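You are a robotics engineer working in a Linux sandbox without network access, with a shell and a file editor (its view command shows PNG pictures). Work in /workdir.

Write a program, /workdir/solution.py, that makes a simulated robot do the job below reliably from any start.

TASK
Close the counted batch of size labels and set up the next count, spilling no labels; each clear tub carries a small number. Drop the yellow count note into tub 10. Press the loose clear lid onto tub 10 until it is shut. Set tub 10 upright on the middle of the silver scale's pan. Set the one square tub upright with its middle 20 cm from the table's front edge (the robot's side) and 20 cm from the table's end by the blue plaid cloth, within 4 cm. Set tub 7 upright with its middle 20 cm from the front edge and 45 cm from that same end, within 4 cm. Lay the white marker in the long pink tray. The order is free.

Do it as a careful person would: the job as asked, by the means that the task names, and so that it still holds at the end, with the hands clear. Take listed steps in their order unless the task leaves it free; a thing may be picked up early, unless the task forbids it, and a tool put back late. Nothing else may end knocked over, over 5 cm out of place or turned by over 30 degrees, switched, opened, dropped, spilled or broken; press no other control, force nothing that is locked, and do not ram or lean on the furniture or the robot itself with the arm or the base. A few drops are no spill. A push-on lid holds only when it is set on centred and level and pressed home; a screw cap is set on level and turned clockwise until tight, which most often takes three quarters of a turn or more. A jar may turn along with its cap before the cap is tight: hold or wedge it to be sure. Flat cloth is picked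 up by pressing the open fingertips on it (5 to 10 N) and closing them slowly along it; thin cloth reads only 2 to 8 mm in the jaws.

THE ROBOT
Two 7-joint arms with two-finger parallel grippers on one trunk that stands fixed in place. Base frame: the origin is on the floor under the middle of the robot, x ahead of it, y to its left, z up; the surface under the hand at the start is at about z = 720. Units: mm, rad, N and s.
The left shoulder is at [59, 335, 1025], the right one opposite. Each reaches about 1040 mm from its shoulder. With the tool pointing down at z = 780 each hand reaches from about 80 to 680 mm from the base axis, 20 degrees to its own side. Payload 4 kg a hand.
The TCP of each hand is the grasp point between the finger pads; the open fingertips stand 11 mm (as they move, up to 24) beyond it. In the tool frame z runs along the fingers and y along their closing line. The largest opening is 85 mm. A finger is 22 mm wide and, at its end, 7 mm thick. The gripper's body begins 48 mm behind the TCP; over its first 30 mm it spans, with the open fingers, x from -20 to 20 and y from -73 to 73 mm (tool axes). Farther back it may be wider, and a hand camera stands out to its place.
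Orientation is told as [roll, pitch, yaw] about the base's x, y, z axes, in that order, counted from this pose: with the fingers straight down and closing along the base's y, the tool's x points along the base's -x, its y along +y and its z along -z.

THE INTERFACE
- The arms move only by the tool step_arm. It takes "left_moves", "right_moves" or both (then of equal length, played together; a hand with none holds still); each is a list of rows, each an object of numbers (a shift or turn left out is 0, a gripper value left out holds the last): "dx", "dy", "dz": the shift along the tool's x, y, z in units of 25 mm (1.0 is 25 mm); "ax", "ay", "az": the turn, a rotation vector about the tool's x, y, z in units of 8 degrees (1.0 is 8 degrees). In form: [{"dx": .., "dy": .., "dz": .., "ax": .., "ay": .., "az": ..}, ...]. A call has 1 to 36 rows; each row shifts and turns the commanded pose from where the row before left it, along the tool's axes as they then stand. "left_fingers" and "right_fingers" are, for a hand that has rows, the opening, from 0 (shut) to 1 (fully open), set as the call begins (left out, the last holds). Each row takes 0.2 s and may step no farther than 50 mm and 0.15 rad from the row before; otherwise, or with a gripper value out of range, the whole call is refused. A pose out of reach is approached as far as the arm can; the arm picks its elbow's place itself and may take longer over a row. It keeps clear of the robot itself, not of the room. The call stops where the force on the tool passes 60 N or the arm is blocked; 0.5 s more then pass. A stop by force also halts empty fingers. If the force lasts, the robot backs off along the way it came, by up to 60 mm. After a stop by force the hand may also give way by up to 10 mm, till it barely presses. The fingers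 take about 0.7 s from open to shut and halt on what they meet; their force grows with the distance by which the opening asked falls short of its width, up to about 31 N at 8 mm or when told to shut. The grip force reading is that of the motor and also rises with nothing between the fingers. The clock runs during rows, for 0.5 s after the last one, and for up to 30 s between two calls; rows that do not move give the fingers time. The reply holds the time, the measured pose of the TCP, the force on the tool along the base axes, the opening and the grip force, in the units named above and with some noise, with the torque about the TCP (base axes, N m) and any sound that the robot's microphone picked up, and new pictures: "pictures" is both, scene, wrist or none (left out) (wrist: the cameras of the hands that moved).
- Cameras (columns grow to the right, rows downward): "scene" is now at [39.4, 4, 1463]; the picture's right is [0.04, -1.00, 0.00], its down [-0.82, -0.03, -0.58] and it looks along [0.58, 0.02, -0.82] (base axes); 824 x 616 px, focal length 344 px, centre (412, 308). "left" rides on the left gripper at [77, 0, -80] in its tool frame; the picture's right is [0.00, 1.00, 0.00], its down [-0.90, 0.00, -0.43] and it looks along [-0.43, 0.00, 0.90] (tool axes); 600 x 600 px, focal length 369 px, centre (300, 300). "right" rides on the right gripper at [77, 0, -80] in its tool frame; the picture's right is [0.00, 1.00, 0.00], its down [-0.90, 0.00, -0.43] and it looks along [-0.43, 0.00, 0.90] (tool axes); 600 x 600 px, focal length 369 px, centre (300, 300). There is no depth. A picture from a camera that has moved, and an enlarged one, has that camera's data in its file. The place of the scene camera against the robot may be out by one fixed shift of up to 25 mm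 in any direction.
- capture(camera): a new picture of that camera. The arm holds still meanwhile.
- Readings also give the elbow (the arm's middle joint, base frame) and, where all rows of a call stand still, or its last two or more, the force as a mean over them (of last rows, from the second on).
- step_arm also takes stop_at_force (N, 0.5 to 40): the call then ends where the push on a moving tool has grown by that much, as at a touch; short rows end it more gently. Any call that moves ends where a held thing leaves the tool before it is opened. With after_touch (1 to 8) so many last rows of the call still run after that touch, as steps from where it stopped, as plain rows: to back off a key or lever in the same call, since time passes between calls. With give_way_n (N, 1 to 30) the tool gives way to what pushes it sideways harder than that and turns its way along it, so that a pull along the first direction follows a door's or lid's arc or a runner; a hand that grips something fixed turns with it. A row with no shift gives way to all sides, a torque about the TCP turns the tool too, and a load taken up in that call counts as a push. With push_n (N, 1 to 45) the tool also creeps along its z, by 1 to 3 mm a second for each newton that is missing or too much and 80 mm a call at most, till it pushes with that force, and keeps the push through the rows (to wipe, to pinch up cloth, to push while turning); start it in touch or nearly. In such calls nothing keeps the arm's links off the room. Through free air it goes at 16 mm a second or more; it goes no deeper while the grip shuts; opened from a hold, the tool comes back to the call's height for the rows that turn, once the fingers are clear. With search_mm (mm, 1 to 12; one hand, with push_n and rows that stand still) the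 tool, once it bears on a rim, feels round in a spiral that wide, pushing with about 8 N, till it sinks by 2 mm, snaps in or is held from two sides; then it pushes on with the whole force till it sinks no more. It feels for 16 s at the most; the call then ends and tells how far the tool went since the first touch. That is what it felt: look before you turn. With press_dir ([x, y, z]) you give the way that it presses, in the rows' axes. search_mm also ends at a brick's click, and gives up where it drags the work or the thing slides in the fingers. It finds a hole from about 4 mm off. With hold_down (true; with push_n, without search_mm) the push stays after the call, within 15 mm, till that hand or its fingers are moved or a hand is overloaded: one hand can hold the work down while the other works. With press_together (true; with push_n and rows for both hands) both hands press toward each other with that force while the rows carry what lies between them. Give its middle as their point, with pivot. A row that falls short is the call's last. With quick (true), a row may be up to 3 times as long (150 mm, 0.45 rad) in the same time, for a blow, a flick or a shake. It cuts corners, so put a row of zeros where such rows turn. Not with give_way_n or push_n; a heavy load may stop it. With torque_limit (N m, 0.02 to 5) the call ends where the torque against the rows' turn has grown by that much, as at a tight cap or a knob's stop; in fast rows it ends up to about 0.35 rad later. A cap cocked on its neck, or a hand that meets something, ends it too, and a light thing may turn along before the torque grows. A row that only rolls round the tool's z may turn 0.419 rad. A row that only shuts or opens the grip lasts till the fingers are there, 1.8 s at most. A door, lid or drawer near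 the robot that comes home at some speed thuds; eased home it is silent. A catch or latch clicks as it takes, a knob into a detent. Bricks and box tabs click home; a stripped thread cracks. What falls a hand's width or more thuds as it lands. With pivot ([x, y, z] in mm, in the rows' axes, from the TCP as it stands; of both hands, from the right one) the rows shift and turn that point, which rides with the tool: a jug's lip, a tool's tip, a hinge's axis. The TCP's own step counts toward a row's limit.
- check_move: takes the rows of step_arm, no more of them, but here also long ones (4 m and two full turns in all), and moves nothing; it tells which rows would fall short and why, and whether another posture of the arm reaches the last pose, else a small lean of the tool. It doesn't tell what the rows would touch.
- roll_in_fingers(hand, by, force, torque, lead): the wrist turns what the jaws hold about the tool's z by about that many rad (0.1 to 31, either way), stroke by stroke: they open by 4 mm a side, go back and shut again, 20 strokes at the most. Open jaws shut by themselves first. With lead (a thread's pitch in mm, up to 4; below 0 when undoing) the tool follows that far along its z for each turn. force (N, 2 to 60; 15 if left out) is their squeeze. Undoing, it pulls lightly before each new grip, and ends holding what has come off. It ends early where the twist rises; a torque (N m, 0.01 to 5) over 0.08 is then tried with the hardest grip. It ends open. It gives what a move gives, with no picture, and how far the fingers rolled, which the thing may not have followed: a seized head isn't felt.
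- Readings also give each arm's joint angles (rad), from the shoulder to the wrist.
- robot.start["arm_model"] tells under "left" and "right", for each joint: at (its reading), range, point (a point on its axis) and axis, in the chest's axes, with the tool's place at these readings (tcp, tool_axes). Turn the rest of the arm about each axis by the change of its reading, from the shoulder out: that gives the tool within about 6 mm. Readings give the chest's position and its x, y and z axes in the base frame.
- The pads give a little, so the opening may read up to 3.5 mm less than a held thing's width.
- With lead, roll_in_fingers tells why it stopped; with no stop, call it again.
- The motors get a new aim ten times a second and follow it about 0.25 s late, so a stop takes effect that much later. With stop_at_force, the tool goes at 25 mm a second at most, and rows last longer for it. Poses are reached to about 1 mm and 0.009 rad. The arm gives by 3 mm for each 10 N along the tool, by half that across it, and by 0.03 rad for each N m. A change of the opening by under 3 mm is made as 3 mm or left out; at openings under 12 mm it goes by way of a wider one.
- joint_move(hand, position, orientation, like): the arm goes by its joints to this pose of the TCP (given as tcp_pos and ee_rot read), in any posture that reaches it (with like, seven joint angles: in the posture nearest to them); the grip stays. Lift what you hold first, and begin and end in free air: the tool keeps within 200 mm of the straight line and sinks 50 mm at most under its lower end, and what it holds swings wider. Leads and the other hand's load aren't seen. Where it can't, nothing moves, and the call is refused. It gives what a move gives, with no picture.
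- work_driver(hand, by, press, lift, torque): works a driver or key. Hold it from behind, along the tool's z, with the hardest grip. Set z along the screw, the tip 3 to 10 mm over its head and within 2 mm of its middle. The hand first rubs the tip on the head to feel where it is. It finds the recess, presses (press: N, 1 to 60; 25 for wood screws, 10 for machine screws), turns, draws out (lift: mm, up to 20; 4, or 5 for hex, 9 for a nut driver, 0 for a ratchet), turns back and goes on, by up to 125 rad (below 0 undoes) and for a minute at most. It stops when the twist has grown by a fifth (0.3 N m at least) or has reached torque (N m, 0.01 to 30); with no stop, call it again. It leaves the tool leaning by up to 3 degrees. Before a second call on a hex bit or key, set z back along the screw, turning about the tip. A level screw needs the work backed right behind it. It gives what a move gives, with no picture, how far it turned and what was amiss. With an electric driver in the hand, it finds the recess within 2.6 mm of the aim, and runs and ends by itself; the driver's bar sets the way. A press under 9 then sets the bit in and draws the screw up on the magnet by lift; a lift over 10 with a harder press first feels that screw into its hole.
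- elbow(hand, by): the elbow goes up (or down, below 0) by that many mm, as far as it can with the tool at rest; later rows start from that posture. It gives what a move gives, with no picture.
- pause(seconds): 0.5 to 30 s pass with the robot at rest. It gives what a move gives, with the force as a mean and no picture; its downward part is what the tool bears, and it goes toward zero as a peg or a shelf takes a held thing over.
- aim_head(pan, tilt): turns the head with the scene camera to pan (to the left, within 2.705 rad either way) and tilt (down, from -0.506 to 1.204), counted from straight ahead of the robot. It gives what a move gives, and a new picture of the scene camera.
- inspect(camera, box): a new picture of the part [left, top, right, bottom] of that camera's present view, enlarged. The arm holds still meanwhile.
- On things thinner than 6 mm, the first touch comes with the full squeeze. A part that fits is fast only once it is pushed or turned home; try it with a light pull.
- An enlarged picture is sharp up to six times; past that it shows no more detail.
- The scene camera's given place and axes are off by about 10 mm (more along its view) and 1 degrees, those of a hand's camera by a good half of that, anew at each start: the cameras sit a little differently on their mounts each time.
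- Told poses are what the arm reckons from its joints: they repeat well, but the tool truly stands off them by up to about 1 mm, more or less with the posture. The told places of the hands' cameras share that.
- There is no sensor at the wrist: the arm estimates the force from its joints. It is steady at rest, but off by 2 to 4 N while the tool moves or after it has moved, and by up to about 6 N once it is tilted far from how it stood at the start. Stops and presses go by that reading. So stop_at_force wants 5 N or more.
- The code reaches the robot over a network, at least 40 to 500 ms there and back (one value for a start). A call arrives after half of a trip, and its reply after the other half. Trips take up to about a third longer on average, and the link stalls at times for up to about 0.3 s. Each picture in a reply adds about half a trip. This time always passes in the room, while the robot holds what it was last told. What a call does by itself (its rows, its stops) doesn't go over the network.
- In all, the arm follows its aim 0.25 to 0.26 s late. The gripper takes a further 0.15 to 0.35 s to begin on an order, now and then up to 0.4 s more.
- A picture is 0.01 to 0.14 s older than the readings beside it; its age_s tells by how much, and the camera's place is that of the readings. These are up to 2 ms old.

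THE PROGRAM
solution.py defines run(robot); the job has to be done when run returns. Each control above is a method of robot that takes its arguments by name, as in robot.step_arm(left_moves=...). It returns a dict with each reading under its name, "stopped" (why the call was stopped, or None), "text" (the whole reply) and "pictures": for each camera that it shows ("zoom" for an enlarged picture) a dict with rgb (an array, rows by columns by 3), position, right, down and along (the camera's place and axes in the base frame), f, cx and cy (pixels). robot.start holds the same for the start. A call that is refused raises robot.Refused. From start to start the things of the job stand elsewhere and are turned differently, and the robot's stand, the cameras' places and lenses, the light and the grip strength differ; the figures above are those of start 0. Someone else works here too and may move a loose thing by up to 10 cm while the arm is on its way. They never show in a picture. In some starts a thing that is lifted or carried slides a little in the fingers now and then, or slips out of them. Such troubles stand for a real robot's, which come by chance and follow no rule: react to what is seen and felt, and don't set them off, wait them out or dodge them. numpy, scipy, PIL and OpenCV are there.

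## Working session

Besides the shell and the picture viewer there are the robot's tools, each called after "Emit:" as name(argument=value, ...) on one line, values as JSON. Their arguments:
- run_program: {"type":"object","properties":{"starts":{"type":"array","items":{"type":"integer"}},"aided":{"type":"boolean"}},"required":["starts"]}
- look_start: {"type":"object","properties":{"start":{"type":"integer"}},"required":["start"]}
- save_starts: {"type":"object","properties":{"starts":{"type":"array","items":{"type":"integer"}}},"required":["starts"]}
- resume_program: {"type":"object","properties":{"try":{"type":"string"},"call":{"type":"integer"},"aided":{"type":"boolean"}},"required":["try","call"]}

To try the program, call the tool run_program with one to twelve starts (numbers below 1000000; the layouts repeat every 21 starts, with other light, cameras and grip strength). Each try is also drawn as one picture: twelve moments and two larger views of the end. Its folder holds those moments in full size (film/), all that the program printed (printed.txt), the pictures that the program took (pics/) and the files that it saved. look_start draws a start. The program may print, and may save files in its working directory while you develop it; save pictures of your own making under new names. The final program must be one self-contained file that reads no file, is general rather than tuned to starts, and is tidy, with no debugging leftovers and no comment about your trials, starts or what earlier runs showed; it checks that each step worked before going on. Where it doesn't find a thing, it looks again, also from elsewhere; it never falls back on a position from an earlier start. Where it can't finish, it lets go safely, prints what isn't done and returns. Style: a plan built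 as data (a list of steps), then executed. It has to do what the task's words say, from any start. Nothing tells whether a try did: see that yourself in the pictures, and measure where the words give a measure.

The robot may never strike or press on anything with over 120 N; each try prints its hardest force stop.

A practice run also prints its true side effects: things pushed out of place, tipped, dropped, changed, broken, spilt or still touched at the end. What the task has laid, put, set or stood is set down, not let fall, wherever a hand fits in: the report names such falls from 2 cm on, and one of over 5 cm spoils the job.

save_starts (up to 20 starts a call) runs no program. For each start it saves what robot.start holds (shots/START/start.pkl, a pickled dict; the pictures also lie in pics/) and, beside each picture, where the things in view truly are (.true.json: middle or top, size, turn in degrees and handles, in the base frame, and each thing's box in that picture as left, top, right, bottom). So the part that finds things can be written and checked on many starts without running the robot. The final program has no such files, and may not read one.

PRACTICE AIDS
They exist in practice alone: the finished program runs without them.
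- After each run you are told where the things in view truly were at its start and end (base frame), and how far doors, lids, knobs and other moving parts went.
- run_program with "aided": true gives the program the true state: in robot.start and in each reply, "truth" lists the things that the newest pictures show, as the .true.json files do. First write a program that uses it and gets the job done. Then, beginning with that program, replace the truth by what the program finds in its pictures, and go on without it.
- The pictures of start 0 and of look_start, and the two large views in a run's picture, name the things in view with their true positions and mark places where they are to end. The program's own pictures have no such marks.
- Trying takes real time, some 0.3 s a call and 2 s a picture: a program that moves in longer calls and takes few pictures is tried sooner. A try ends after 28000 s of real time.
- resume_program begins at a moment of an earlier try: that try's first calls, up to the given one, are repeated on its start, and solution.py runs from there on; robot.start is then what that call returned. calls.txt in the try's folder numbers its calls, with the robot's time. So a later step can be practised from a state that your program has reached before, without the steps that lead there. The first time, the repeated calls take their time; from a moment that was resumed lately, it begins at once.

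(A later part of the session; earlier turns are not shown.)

Emit:
run_program(starts=[2016,2018,2019,2020,2022,2026])

```text
start 2016: the program ran to its end; ended at 482 s after 246 calls; force stops 0; side effects: none; picture: runs/037_start2016/film.png
truly, at the start (base frame, mm): count note middle [490.0, 260.0, 721.0], its own corners [[461.0, 273.0, 722.0], [476.0, 232.0, 722.0], [519.0, 247.0, 720.0], [504.0, 288.0, 720.0]], 100% lying open; number 10 tub middle [490.0, 40.0, 749.0], turned -90.0 degrees; kitchen scale pan top [438.0, -300.0, 738.0], turned -90.0 degrees; marker pen middle [684.0, 8.0, 727.0], turned -37.0 degrees; pen tray top [575.0, -299.0, 724.0], turned 92.0 degrees; number 7 tub middle [778.0, -84.0, 742.0], turned -101.0 degrees; square number 8 tub middle [700.0, 206.0, 756.0], turned -90.0 degrees; xxxl size label middle [647.0, 243.0, 727.0], its own corners [[653.0, 256.0, 725.0], [639.0, 254.0, 725.0], [642.0, 230.0, 727.0], [656.0, 232.0, 728.0]], 100% lying open; xxxl size label middle [655.0, 236.0, 730.0], its own corners [[659.0, 222.0, 731.0], [668.0, 232.0, 733.0], [652.0, 249.0, 728.0], [642.0, 239.0, 728.0]], 100% lying open; xxxl size label middle [650.0, 232.0, 726.0], its own corners [[662.0, 224.0, 726.0], [649.0, 219.0, 728.0], [639.0, 240.0, 725.0], [652.0, 246.0, 726.0]], 100% lying open; xxxl size label middle [664.0, 256.0, 728.0], its own corners [[653.0, 265.0, 727.0], [651.0, 251.0, 728.0], [674.0, 247.0, 729.0], [677.0, 260.0, 728.0]], 100% lying open; xxxl size label middle [650.0, 214.0, 729.0], its own corners [[659.0, 224.0, 730.0], [645.0, 227.0, 729.0], [641.0, 203.0, 728.0], [654.0, 201.0, 730.0]], 100% lying open; xxxl size label middle [663.0, 234.0, 729.0], its own corners [[672.0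, 223.0, 729.0], [677.0, 237.0, 730.0], [654.0, 244.0, 728.0], [650.0, 230.0, 729.0]], 100% lying open; xxxl size label middle [657.0, 208.0, 731.0], its own corners [[649.0, 197.0, 732.0], [643.0, 209.0, 732.0], [665.0, 219.0, 730.0], [671.0, 206.0, 730.0]], 100% lying open; xxxl size label middle [666.0, 232.0, 729.0], its own corners [[654.0, 226.0, 729.0], [665.0, 218.0, 729.0], [679.0, 237.0, 728.0], [668.0, 245.0, 729.0]], 100% lying open; xxxl size label middle [661.0, 207.0, 732.0], its own corners [[648.0, 205.0, 733.0], [657.0, 194.0, 734.0], [675.0, 210.0, 730.0], [665.0, 221.0, 731.0]], 100% lying open
truly, at the end (base frame, mm): count note middle [480.0, -260.0, 772.0], its own corners [[457.0, -263.0, 751.0], [458.0, -256.0, 794.0], [503.0, -256.0, 794.0], [503.0, -262.0, 750.0]], 24% lying open; number 10 tub middle [437.0, -302.0, 767.0], turned -90.0 degrees; kitchen scale pan top [438.0, -300.0, 738.0], turned -90.0 degrees; marker pen middle [574.0, -300.0, 731.0], turned 3.0 degrees; pen tray top [574.0, -299.0, 724.0], turned 92.0 degrees; number 7 tub middle [481.0, 48.0, 742.0], turned -101.0 degrees; square number 8 tub middle [480.0, 299.0, 756.0], turned -89.0 degrees; tub lid middle [437.0, -302.0, 795.0], turned -90.0 degrees; kitchen scale tare button middle [334.0, -355.0, 739.0], slid to -0.0 (shut 0.0, open 2.0); xxxl size label middle [462.0, 353.0, 729.0], its own corners [[449.0, 359.0, 729.0], [451.0, 345.0, 730.0], [474.0, 347.0, 728.0], [473.0, 361.0, 727.0]], 100% lying open; xxxl size label middle [444.0, 348.0, 728.0], its own corners [[434.0, 357.0, 727.0], [431.0, 344.0, 728.0], [455.0, 339.0, 729.0], [458.0, 353.0, 728.0]], 100% lying open; xxxl size label middle [480.0, 350.0, 730.0], its own corners [[492.0, 358.0, 729.0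], [479.0, 363.0, 726.0], [469.0, 342.0, 731.0], [482.0, 337.0, 733.0]], 100% lying open; xxxl size label middle [457.0, 339.0, 730.0], its own corners [[471.0, 338.0, 730.0], [463.0, 327.0, 729.0], [444.0, 340.0, 731.0], [451.0, 352.0, 732.0]], 100% lying open; count slip middle [579.0, -481.0, 724.0], its own corners [[591.0, -489.0, 725.0], [585.0, -468.0, 725.0], [568.0, -473.0, 725.0], [574.0, -494.0, 725.0]], 100% lying open; xxxl size label middle [429.0, 335.0, 727.0], its own corners [[434.0, 348.0, 725.0], [420.0, 346.0, 726.0], [423.0, 322.0, 727.0], [437.0, 324.0, 728.0]], 100% lying open; xxxl size label middle [449.0, 340.0, 726.0], its own corners [[437.0, 347.0, 726.0], [437.0, 333.0, 726.0], [461.0, 333.0, 726.0], [461.0, 347.0, 726.0]], 100% lying open
truly, parts that move: kitchen scale tare button slides from 0 (shut) to 2 (open) mm: -0 at the start, -0 to -0 on the way, -0 at the end
[246] All steps are done.
calls 246 cpu 34

start 2018: the program ran to its end; ended at 528 s after 241 calls; force stops 0; side effects: none; picture: runs/037_start2018/film.png
truly, at the start (base frame, mm): count note middle [540.0, 260.0, 721.0], its own corners [[511.0, 273.0, 722.0], [526.0, 232.0, 722.0], [569.0, 247.0, 720.0], [554.0, 288.0, 720.0]], 100% lying open; number 10 tub middle [502.0, 44.0, 749.0], turned 12.0 degrees; kitchen scale pan top [488.0, -300.0, 738.0], turned -90.0 degrees; marker pen middle [734.0, 8.0, 727.0], turned -37.0 degrees; pen tray top [616.0, -240.0, 724.0], turned -90.0 degrees; number 7 tub middle [828.0, -84.0, 742.0], turned -101.0 degrees; square number 8 tub middle [750.0, 206.0, 756.0], turned -90.0 degrees; tub lid middle [500.0, -120.0, 723.0], turned -90.0 degrees; kitchen scale middle [470.0, -300.0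, 729.0], turned -90.0 degrees; long pink tray middle [616.0, -240.0, 725.0], turned -90.0 degrees; count slip middle [616.0, -58.0, 724.0], its own corners [[604.0, -50.0, 725.0], [610.0, -71.0, 725.0], [627.0, -67.0, 725.0], [622.0, -45.0, 725.0]], 100% lying open; kitchen scale tare button middle [384.0, -355.0, 739.0], slid to -0.0 (shut 0.0, open 2.0); xxxl size label middle [697.0, 243.0, 727.0], its own corners [[703.0, 256.0, 725.0], [689.0, 254.0, 725.0], [692.0, 230.0, 727.0], [706.0, 232.0, 728.0]], 100% lying open; xxxl size label middle [700.0, 214.0, 729.0], its own corners [[709.0, 224.0, 730.0], [695.0, 227.0, 729.0], [691.0, 203.0, 728.0], [704.0, 201.0, 730.0]], 100% lying open; xxxl size label middle [692.0, 182.0, 728.0], its own corners [[698.0, 194.0, 730.0], [686.0, 193.0, 725.0], [685.0, 170.0, 726.0], [698.0, 170.0, 733.0]], 100% lying open; xxxl size label middle [705.0, 236.0, 730.0], its own corners [[709.0, 222.0, 731.0], [718.0, 232.0, 733.0], [702.0, 249.0, 728.0], [692.0, 239.0, 728.0]], 100% lying open
truly, at the end (base frame, mm): count note middle [502.0, -368.0, 764.0], its own corners [[479.0, -364.0, 742.0], [479.0, -370.0, 786.0], [525.0, -372.0, 786.0], [525.0, -365.0, 742.0]], 29% lying open; number 10 tub middle [487.0, -301.0, 767.0], turned 0.0 degrees; kitchen scale pan top [488.0, -300.0, 738.0], turned -90.0 degrees; marker pen middle [613.0, -237.0, 731.0], turned -179.0 degrees; pen tray top [615.0, -240.0, 724.0], turned -90.0 degrees; number 7 tub middle [530.0, 50.0, 742.0], turned -101.0 degrees; square number 8 tub middle [532.0, 298.0, 756.0], turned -90.0 degrees; tub lid middle [487.0, -301.0, 795.0], turned 180.0 degrees; kitchen scale tare button middle [384.0, -355.0, 739.0], slid to -0.0 (shut 0.0, open 2.0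); xxxl size label middle [514.0, 352.0, 729.0], its own corners [[501.0, 359.0, 729.0], [502.0, 345.0, 730.0], [526.0, 346.0, 728.0], [525.0, 360.0, 727.0]], 100% lying open; xxxl size label middle [487.0, 329.0, 730.0], its own corners [[490.0, 315.0, 731.0], [500.0, 325.0, 732.0], [483.0, 342.0, 728.0], [473.0, 332.0, 728.0]], 100% lying open; xxxl size label middle [509.0, 339.0, 730.0], its own corners [[523.0, 338.0, 730.0], [515.0, 326.0, 729.0], [495.0, 339.0, 731.0], [503.0, 351.0, 732.0]], 100% lying open; xxxl size label middle [532.0, 349.0, 730.0], its own corners [[544.0, 357.0, 729.0], [531.0, 362.0, 726.0], [521.0, 341.0, 731.0], [533.0, 336.0, 734.0]], 100% lying open; xxxl size label middle [519.0, 327.0, 731.0], its own corners [[505.0, 329.0, 731.0], [514.0, 340.0, 732.0], [532.0, 325.0, 730.0], [523.0, 314.0, 730.0]], 100% lying open; kitchen scale middle [470.0, -300.0, 729.0], turned -90.0 degrees; xxxl size label middle [482.0, 305.0, 729.0], its own corners [[491.0, 316.0, 730.0], [477.0, 318.0, 728.0], [473.0, 295.0, 728.0], [487.0, 292.0, 731.0]], 100% lying open
truly, parts that move: kitchen scale tare button slides from 0 (shut) to 2 (open) mm: -0 at the start, -0 to -0 on the way, -0 at the end
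[241] All steps are done.
calls 241 cpu 32

start 2019: the program ran to its end; ended at 603 s after 300 calls; force stops 0; side effects: tub stock tipped; tub stock on the floor; spilled 11 ml or g; something was spilt; picture: runs/037_start2019/film.png
truly, at the start (base frame, mm): count note middle [490.0, 310.0, 721.0], its own corners [[461.0, 323.0, 722.0], [476.0, 282.0, 722.0], [519.0, 297.0, 720.0], [504.0, 338.0, 720.0]], 100% lying open; number 10 tub middle [378.0, 97.0, 749.0], turned -96.0 degrees; kitchen scale pan top [438.0, -250.0, 738.0], turned -90.0 degrees; marker pen middle [684.0, 58.0, 727.0], turned -37.0 degrees; pen tray top [575.0, -185.0, 724.0], turned -90.0 degrees; number 7 tub middle [778.0, -34.0, 742.0], turned -101.0 degrees; square number 8 tub middle [700.0, 256.0, 756.0], turned -90.0 degrees; long pink tray middle [575.0, -185.0, 725.0], turned -90.0 degrees; tub lid middle [450.0, -70.0, 723.0], turned -90.0 degrees; kitchen scale middle [420.0, -250.0, 729.0], turned -90.0 degrees; count slip middle [576.0, -3.0, 724.0], its own corners [[565.0, 5.0, 725.0], [570.0, -16.0, 725.0], [588.0, -12.0, 725.0], [583.0, 10.0, 725.0]], 100% lying open; tape tag middle [633.0, 10.0, 721.0], turned -72.0 degrees; filled mailing bag middle [670.0, -363.0, 765.0]; kitchen scale tare button middle [334.0, -305.0, 739.0], slid to -0.0 (shut 0.0, open 2.0); xxxl size label middle [648.0, 293.0, 727.0], its own corners [[653.0, 306.0, 725.0], [639.0, 304.0, 725.0], [642.0, 280.0, 727.0], [656.0, 282.0, 728.0]], 100% lying open; xxxl size label middle [655.0, 286.0, 730.0], its own corners [[659.0, 272.0, 731.0], [668.0, 282.0, 733.0], [652.0, 299.0, 728.0], [642.0, 289.0, 728.0]], 100% lying open
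truly, at the end (base frame, mm): count note middle [323.0, 124.0, 1.0], its own corners [[343.0, 99.0, 1.0], [349.0, 143.0, 1.0], [303.0, 148.0, 0.0], [298.0, 105.0, 0.0]], 100% lying open; number 10 tub middle [344.0, 144.0, 34.0], turned 5.0 degrees; kitchen scale pan top [438.0, -250.0, 738.0], turned -90.0 degrees; marker pen middle [576.0, -189.0, 731.0], turned 0.0 degrees; pen tray top [575.0, -185.0, 724.0], turned -90.0 degrees; number 7 tub middle [778.0, -34.0, 742.0], turned -101.0 degrees; square number 8 tub middle [481.0, 349.0, 756.0], turned -90.0 degrees; xxxl size label middle [445.0, 399.0, 728.0], its own corners [[435.0, 408.0, 726.0], [432.0, 394.0, 728.0], [456.0, 390.0, 729.0], [458.0, 403.0, 728.0]], 100% lying open; xxxl size label middle [463.0, 404.0, 729.0], its own corners [[450.0, 410.0, 729.0], [451.0, 396.0, 730.0], [475.0, 398.0, 728.0], [474.0, 411.0, 727.0]], 100% lying open; xxxl size label middle [459.0, 390.0, 730.0], its own corners [[472.0, 389.0, 729.0], [465.0, 377.0, 729.0], [445.0, 390.0, 731.0], [453.0, 402.0, 732.0]], 100% lying open; xxxl size label middle [436.0, 380.0, 730.0], its own corners [[439.0, 366.0, 731.0], [449.0, 376.0, 732.0], [433.0, 393.0, 728.0], [423.0, 383.0, 728.0]], 100% lying open; xxxl size label middle [481.0, 399.0, 730.0], its own corners [[492.0, 409.0, 728.0], [478.0, 412.0, 726.0], [471.0, 390.0, 731.0], [485.0, 386.0, 734.0]], 100% lying open; xxxl size label middle [467.0, 378.0, 731.0], its own corners [[454.0, 380.0, 731.0], [463.0, 391.0, 731.0], [481.0, 375.0, 730.0], [472.0, 365.0, 730.0]], 100% lying open; xxxl size label middle [497.0, 387.0, 730.0], its own corners [[499.0, 373.0, 729.0], [510.0, 382.0, 730.0], [495.0, 401.0, 729.0], [484.0, 392.0, 730.0]], 100% lying open; xxxl size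 label middle [458.0, 363.0, 729.0], its own corners [[460.0, 377.0, 730.0], [447.0, 372.0, 731.0], [455.0, 349.0, 729.0], [468.0, 354.0, 727.0]], 100% lying open; xxxl size label middle [487.0, 375.0, 729.0], its own corners [[500.0, 369.0, 730.0], [499.0, 382.0, 733.0], [475.0, 381.0, 730.0], [476.0, 367.0, 726.0]], 100% lying open
truly, parts that move: kitchen scale tare button slides from 0 (shut) to 2 (open) mm: -0 at the start, -0 to -0 on the way, -0 at the end
[128] press the lid onto tub 10: tub 10 is not to be seen
[185] set tub 7 in its place: the place for tub 7 is taken
[230] press the lid onto tub 10: tub 10 is not to be seen
[241] set tub 7 in its place: the place for tub 7 is taken
[288] press the lid onto tub 10: tub 10 is not to be seen
[299] set tub 7 in its place: the place for tub 7 is taken
[300] Not done: press the lid onto tub 10.
[300] Not done: set tub 10 on the scale.
[300] Not done: set tub 7 in its place.
calls 300 cpu 43

start 2020: the program ran to its end; ended at 508 s after 245 calls; force stops 0; side effects: none; picture: runs/037_start2020/film.png
truly, at the start (base frame, mm): count note middle [540.0, 210.0, 721.0], its own corners [[511.0, 223.0, 722.0], [526.0, 182.0, 722.0], [569.0, 197.0, 720.0], [554.0, 238.0, 720.0]], 100% lying open; number 10 tub middle [564.0, 5.0, 749.0], turned 91.0 degrees; kitchen scale pan top [488.0, -350.0, 738.0], turned -90.0 degrees; marker pen middle [734.0, -42.0, 727.0], turned -37.0 degrees; pen tray top [625.0, -285.0, 724.0], turned -90.0 degrees; number 7 tub middle [828.0, -134.0, 742.0], turned -101.0 degrees; square number 8 tub middle [750.0, 156.0, 756.0], turned -90.0 degrees; kitchen scale middle [470.0, -350.0, 729.0], turned -90.0 degrees; tub lid middle [500.0, -170.0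, 723.0], turned -90.0 degrees; kitchen scale tare button middle [384.0, -405.0, 739.0], slid to -0.0 (shut 0.0, open 2.0); long pink tray middle [625.0, -285.0, 725.0], turned -90.0 degrees; xxxl size label middle [692.0, 132.0, 728.0], its own corners [[698.0, 144.0, 730.0], [686.0, 143.0, 725.0], [685.0, 120.0, 726.0], [698.0, 120.0, 733.0]], 100% lying open; xxxl size label middle [700.0, 164.0, 729.0], its own corners [[709.0, 174.0, 730.0], [695.0, 177.0, 729.0], [691.0, 153.0, 728.0], [704.0, 151.0, 730.0]], 100% lying open; xxxl size label middle [698.0, 124.0, 729.0], its own corners [[694.0, 137.0, 727.0], [707.0, 135.0, 731.0], [703.0, 111.0, 731.0], [690.0, 113.0, 728.0]], 100% lying open; xxxl size label middle [707.0, 158.0, 731.0], its own corners [[699.0, 147.0, 732.0], [693.0, 159.0, 732.0], [715.0, 169.0, 730.0], [721.0, 156.0, 730.0]], 100% lying open; xxl size label middle [701.0, 148.0, 727.0], its own corners [[703.0, 134.0, 726.0], [690.0, 140.0, 725.0], [699.0, 162.0, 728.0], [712.0, 156.0, 728.0]], 100% lying open
truly, at the end (base frame, mm): count note middle [529.0, -369.0, 743.0], its own corners [[506.0, -391.0, 742.0], [507.0, -347.0, 742.0], [553.0, -348.0, 742.0], [552.0, -392.0, 742.0]], 100% lying open; number 10 tub middle [488.0, -352.0, 767.0], turned 89.0 degrees; kitchen scale pan top [488.0, -350.0, 738.0], turned -90.0 degrees; marker pen middle [625.0, -287.0, 731.0], turned 0.0 degrees; pen tray top [625.0, -285.0, 724.0], turned -90.0 degrees; number 7 tub middle [529.0, 0.0, 742.0], turned -101.0 degrees; square number 8 tub middle [530.0, 249.0, 756.0], turned -90.0 degrees; tub lid middle [488.0, -352.0, 795.0], turned -90.0 degrees; kitchen scale tare button middle [384.0, -405.0, 739.0], slid to -0.0 (shut 0.0, open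 2.0); kitchen scale middle [470.0, -350.0, 729.0], turned -90.0 degrees; xxxl size label middle [512.0, 304.0, 729.0], its own corners [[499.0, 310.0, 729.0], [500.0, 296.0, 730.0], [524.0, 298.0, 728.0], [523.0, 312.0, 727.0]], 100% lying open; xxxl size label middle [478.0, 286.0, 727.0], its own corners [[483.0, 299.0, 725.0], [469.0, 297.0, 725.0], [473.0, 273.0, 727.0], [487.0, 276.0, 728.0]], 100% lying open; xxxl size label middle [508.0, 290.0, 730.0], its own corners [[521.0, 289.0, 730.0], [514.0, 278.0, 729.0], [494.0, 290.0, 731.0], [501.0, 302.0, 732.0]], 100% lying open; xxxl size label middle [485.0, 280.0, 730.0], its own corners [[489.0, 267.0, 731.0], [498.0, 277.0, 732.0], [481.0, 293.0, 728.0], [471.0, 283.0, 728.0]], 100% lying open; xxxl size label middle [530.0, 300.0, 730.0], its own corners [[542.0, 308.0, 729.0], [529.0, 314.0, 726.0], [519.0, 293.0, 730.0], [531.0, 287.0, 734.0]], 100% lying open; xxxl size label middle [494.0, 277.0, 729.0], its own corners [[503.0, 267.0, 729.0], [507.0, 280.0, 730.0], [485.0, 287.0, 728.0], [480.0, 274.0, 729.0]], 100% lying open
truly, parts that move: kitchen scale tare button slides from 0 (shut) to 2 (open) mm: -0 at the start, -0 to -0 on the way, -0 at the end
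[245] All steps are done.
calls 245 cpu 31

start 2022: the program ran to its end; ended at 670 s after 293 calls; force stops 0; side effects: spilled 11 ml or g; something was spilt; picture: runs/037_start2022/film.png
truly, at the start (base frame, mm): count note middle [540.0, 260.0, 721.0], its own corners [[511.0, 273.0, 722.0], [526.0, 232.0, 722.0], [569.0, 247.0, 720.0], [554.0, 288.0, 720.0]], 100% lying open; number 10 tub middle [474.0, 54.0, 749.0], turned -67.0 degrees; kitchen scale pan top [488.0, -300.0, 738.0], turned -90.0 degrees; marker pen middle [734.0, 8.0, 727.0], turned -37.0 degrees; pen tray top [625.0, -235.0, 724.0], turned -90.0 degrees; number 7 tub middle [828.0, -84.0, 742.0], turned -101.0 degrees; square number 8 tub middle [750.0, 206.0, 756.0], turned -90.0 degrees; kitchen scale middle [470.0, -300.0, 729.0], turned -90.0 degrees; tub lid middle [500.0, -120.0, 723.0], turned -90.0 degrees; kitchen scale tare button middle [384.0, -355.0, 739.0], slid to -0.0 (shut 0.0, open 2.0); long pink tray middle [625.0, -235.0, 725.0], turned -90.0 degrees; count slip middle [626.0, -53.0, 724.0], its own corners [[615.0, -45.0, 725.0], [620.0, -66.0, 725.0], [638.0, -62.0, 725.0], [633.0, -40.0, 725.0]], 100% lying open; filled mailing bag middle [720.0, -413.0, 765.0]; xxxl size label middle [697.0, 243.0, 727.0], its own corners [[703.0, 256.0, 725.0], [689.0, 254.0, 725.0], [692.0, 230.0, 727.0], [706.0, 232.0, 728.0]], 100% lying open; xxxl size label middle [700.0, 214.0, 729.0], its own corners [[709.0, 224.0, 730.0], [695.0, 227.0, 729.0], [691.0, 203.0, 728.0], [704.0, 201.0, 730.0]], 100% lying open; xxxl size label middle [705.0, 236.0, 730.0], its own corners [[709.0, 222.0, 731.0], [718.0, 232.0, 733.0], [702.0, 249.0, 728.0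], [692.0, 239.0, 728.0]], 100% lying open
truly, at the end (base frame, mm): number 10 tub middle [340.0, -40.0, 29.0], turned -99.0 degrees; kitchen scale pan top [488.0, -300.0, 738.0], turned -90.0 degrees; marker pen middle [625.0, -236.0, 731.0], turned 0.0 degrees; pen tray top [625.0, -235.0, 724.0], turned -90.0 degrees; number 7 tub middle [828.0, -84.0, 742.0], turned -101.0 degrees; square number 8 tub middle [532.0, 300.0, 756.0], turned -90.0 degrees; kitchen scale tare button middle [384.0, -355.0, 739.0], slid to -0.0 (shut 0.0, open 2.0); xxxl size label middle [496.0, 349.0, 728.0], its own corners [[486.0, 358.0, 726.0], [483.0, 345.0, 728.0], [506.0, 340.0, 729.0], [509.0, 354.0, 728.0]], 100% lying open; xxxl size label middle [514.0, 354.0, 729.0], its own corners [[501.0, 360.0, 729.0], [502.0, 347.0, 730.0], [526.0, 348.0, 728.0], [525.0, 362.0, 727.0]], 100% lying open; xxxl size label middle [480.0, 336.0, 727.0], its own corners [[485.0, 349.0, 725.0], [471.0, 347.0, 726.0], [475.0, 323.0, 727.0], [488.0, 326.0, 728.0]], 100% lying open; xxxl size label middle [500.0, 345.0, 727.0], its own corners [[512.0, 339.0, 728.0], [501.0, 331.0, 727.0], [488.0, 351.0, 726.0], [500.0, 359.0, 726.0]], 100% lying open; xxxl size label middle [487.0, 330.0, 730.0], its own corners [[490.0, 317.0, 731.0], [500.0, 326.0, 732.0], [483.0, 343.0, 728.0], [473.0, 334.0, 728.0]], 100% lying open; xxxl size label middle [510.0, 340.0, 730.0], its own corners [[524.0, 339.0, 730.0], [516.0, 327.0, 729.0], [496.0, 341.0, 731.0], [504.0, 353.0, 732.0]], 100% lying open; xxxl size label middle [500.0, 341.0, 726.0], its own corners [[488.0, 348.0, 726.0], [488.0, 334.0, 726.0], [512.0, 334.0, 726.0], [512.0, 348.0, 726.0]], 100% lying open; xxxl size label middle [532.0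, 350.0, 730.0], its own corners [[544.0, 357.0, 729.0], [532.0, 364.0, 726.0], [520.0, 343.0, 730.0], [532.0, 337.0, 733.0]], 100% lying open; xxxl size label middle [496.0, 327.0, 729.0], its own corners [[505.0, 317.0, 729.0], [509.0, 330.0, 730.0], [486.0, 337.0, 728.0], [482.0, 324.0, 729.0]], 100% lying open
truly, parts that move: kitchen scale tare button slides from 0 (shut) to 2 (open) mm: -0 at the start, -0 to -0 on the way, -0 at the end
[122] drop the note into tub 10: tub 10 is not to be seen
[179] set tub 7 in its place: the place for tub 7 is taken
[219] drop the note into tub 10: tub 10 is not to be seen
[231] set tub 7 in its place: the place for tub 7 is taken
[280] drop the note into tub 10: tub 10 is not to be seen
[292] set tub 7 in its place: the place for tub 7 is taken
[293] Not done: drop the note into tub 10.
[293] Not done: press the lid onto tub 10.
[293] Not done: set tub 10 on the scale.
[293] Not done: set tub 7 in its place.
calls 293 cpu 44

start 2026: the program ran to its end; ended at 494 s after 269 calls; force stops 0; side effects: none; picture: runs/037_start2026/film.png
truly, at the start (base frame, mm): count note middle [490.0, 260.0, 721.0], its own corners [[461.0, 273.0, 722.0], [476.0, 232.0, 722.0], [519.0, 247.0, 720.0], [504.0, 288.0, 720.0]], 100% lying open; number 10 tub middle [390.0, 32.0, 749.0], turned -80.0 degrees; kitchen scale pan top [438.0, -300.0, 738.0], turned -90.0 degrees; marker pen middle [684.0, 8.0, 727.0], turned -37.0 degrees; pen tray top [575.0, -235.0, 724.0], turned -90.0 degrees; number 7 tub middle [778.0, -84.0, 742.0], turned -101.0 degrees; square number 8 tub middle [700.0, 206.0, 756.0], turned -90.0 degrees; tub lid middle [450.0, -120.0, 723.0], turned -90.0 degrees; kitchen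 scale middle [420.0, -300.0, 729.0], turned -90.0 degrees; long pink tray middle [575.0, -235.0, 725.0], turned -90.0 degrees; kitchen scale tare button middle [334.0, -355.0, 739.0], slid to -0.0 (shut 0.0, open 2.0); count slip middle [576.0, -53.0, 724.0], its own corners [[565.0, -45.0, 725.0], [570.0, -66.0, 725.0], [588.0, -62.0, 725.0], [583.0, -40.0, 725.0]], 100% lying open; xxxl size label middle [642.0, 182.0, 728.0], its own corners [[648.0, 194.0, 730.0], [636.0, 193.0, 725.0], [635.0, 170.0, 726.0], [648.0, 170.0, 733.0]], 100% lying open; xxxl size label middle [648.0, 174.0, 729.0], its own corners [[644.0, 187.0, 727.0], [657.0, 185.0, 731.0], [653.0, 161.0, 731.0], [640.0, 163.0, 728.0]], 100% lying open; xxxl size label middle [650.0, 214.0, 729.0], its own corners [[659.0, 224.0, 730.0], [645.0, 227.0, 729.0], [641.0, 203.0, 728.0], [654.0, 201.0, 730.0]], 100% lying open; tape tag middle [633.0, -40.0, 721.0], turned -72.0 degrees
truly, at the end (base frame, mm): count note middle [371.0, -297.0, 764.0], its own corners [[373.0, -320.0, 742.0], [366.0, -320.0, 786.0], [368.0, -274.0, 786.0], [375.0, -275.0, 742.0]], 29% lying open; number 10 tub middle [438.0, -301.0, 767.0], turned -92.0 degrees; kitchen scale pan top [438.0, -300.0, 738.0], turned -90.0 degrees; marker pen middle [576.0, -236.0, 731.0], turned 0.0 degrees; pen tray top [575.0, -235.0, 724.0], turned -90.0 degrees; number 7 tub middle [480.0, 50.0, 742.0], turned -101.0 degrees; square number 8 tub middle [482.0, 300.0, 756.0], turned -90.0 degrees; tub lid middle [438.0, -301.0, 795.0], turned -90.0 degrees; kitchen scale tare button middle [334.0, -355.0, 739.0], slid to -0.0 (shut 0.0, open 2.0); xxxl size label middle [463.0, 354.0, 729.0], its own corners [[450.0, 360.0, 729.0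], [451.0, 346.0, 730.0], [475.0, 348.0, 728.0], [474.0, 362.0, 727.0]], 100% lying open; xxxl size label middle [445.0, 349.0, 728.0], its own corners [[435.0, 359.0, 726.0], [432.0, 345.0, 728.0], [456.0, 340.0, 729.0], [458.0, 354.0, 728.0]], 100% lying open; xxxl size label middle [482.0, 351.0, 730.0], its own corners [[493.0, 359.0, 729.0], [480.0, 364.0, 726.0], [470.0, 342.0, 731.0], [483.0, 338.0, 734.0]], 100% lying open; xxxl size label middle [458.0, 340.0, 730.0], its own corners [[472.0, 339.0, 730.0], [464.0, 328.0, 729.0], [444.0, 341.0, 731.0], [452.0, 353.0, 732.0]], 100% lying open; xxxl size label middle [493.0, 355.0, 729.0], its own corners [[502.0, 364.0, 727.0], [506.0, 352.0, 732.0], [483.0, 345.0, 731.0], [479.0, 358.0, 726.0]], 100% lying open; xxxl size label middle [429.0, 336.0, 727.0], its own corners [[434.0, 349.0, 725.0], [420.0, 347.0, 725.0], [424.0, 323.0, 727.0], [438.0, 325.0, 728.0]], 100% lying open; xxxl size label middle [450.0, 341.0, 726.0], its own corners [[438.0, 348.0, 726.0], [438.0, 334.0, 726.0], [462.0, 334.0, 726.0], [462.0, 348.0, 726.0]], 100% lying open
truly, parts that move: kitchen scale tare button slides from 0 (shut) to 2 (open) mm: -0 at the start, -0 to -0 on the way, -0 at the end
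[99] press the lid onto tub 10: what the right hand held has left its fingers
[269] All steps are done.
calls 269 cpu 34
```

```bash
cd /workdir && ls && ls dev && wc -l dev/p*.py solution.py && ls tries 2>/dev/null | tail -20
```

```text
dev
my
pics
runs
shots
solution.py
start0
summ.py
base.py
build.sh
c1.py
c2.py
c3.py
c4.py
c5.py
c6.py
cands.pkl
cands2.pkl
debug.py
dims.py
e.py
e1.py
e2.py
e3.py
e4.py
e5.py
e6.py
e7.py
ed.py
k1.py
kin.py
lg.sh
lib.py
mk.sh
mont.py
mounts.pkl
p1_motion.py
p2_vision.py
p3_hand.py
p4_world.py
p5_job.py
q1.py
q10.py
q11.py
q12.py
q13.py
q14.py
q15.py
q16.py
q2.py
q3.py
q4.py
q5.py
q6.py
q7.py
q8.py
q9.py
show.py
sm.py
t1.py
t2.py
v1.py
v2.py
v3.py
x1.py
x2.py
xd.sh
xdata.py
xdrop.py
xp.sh
   196 dev/p1_motion.py
   422 dev/p2_vision.py
   179 dev/p3_hand.py
   245 dev/p4_world.py
   437 dev/p5_job.py
  1550 solution.py
  3029 total
```

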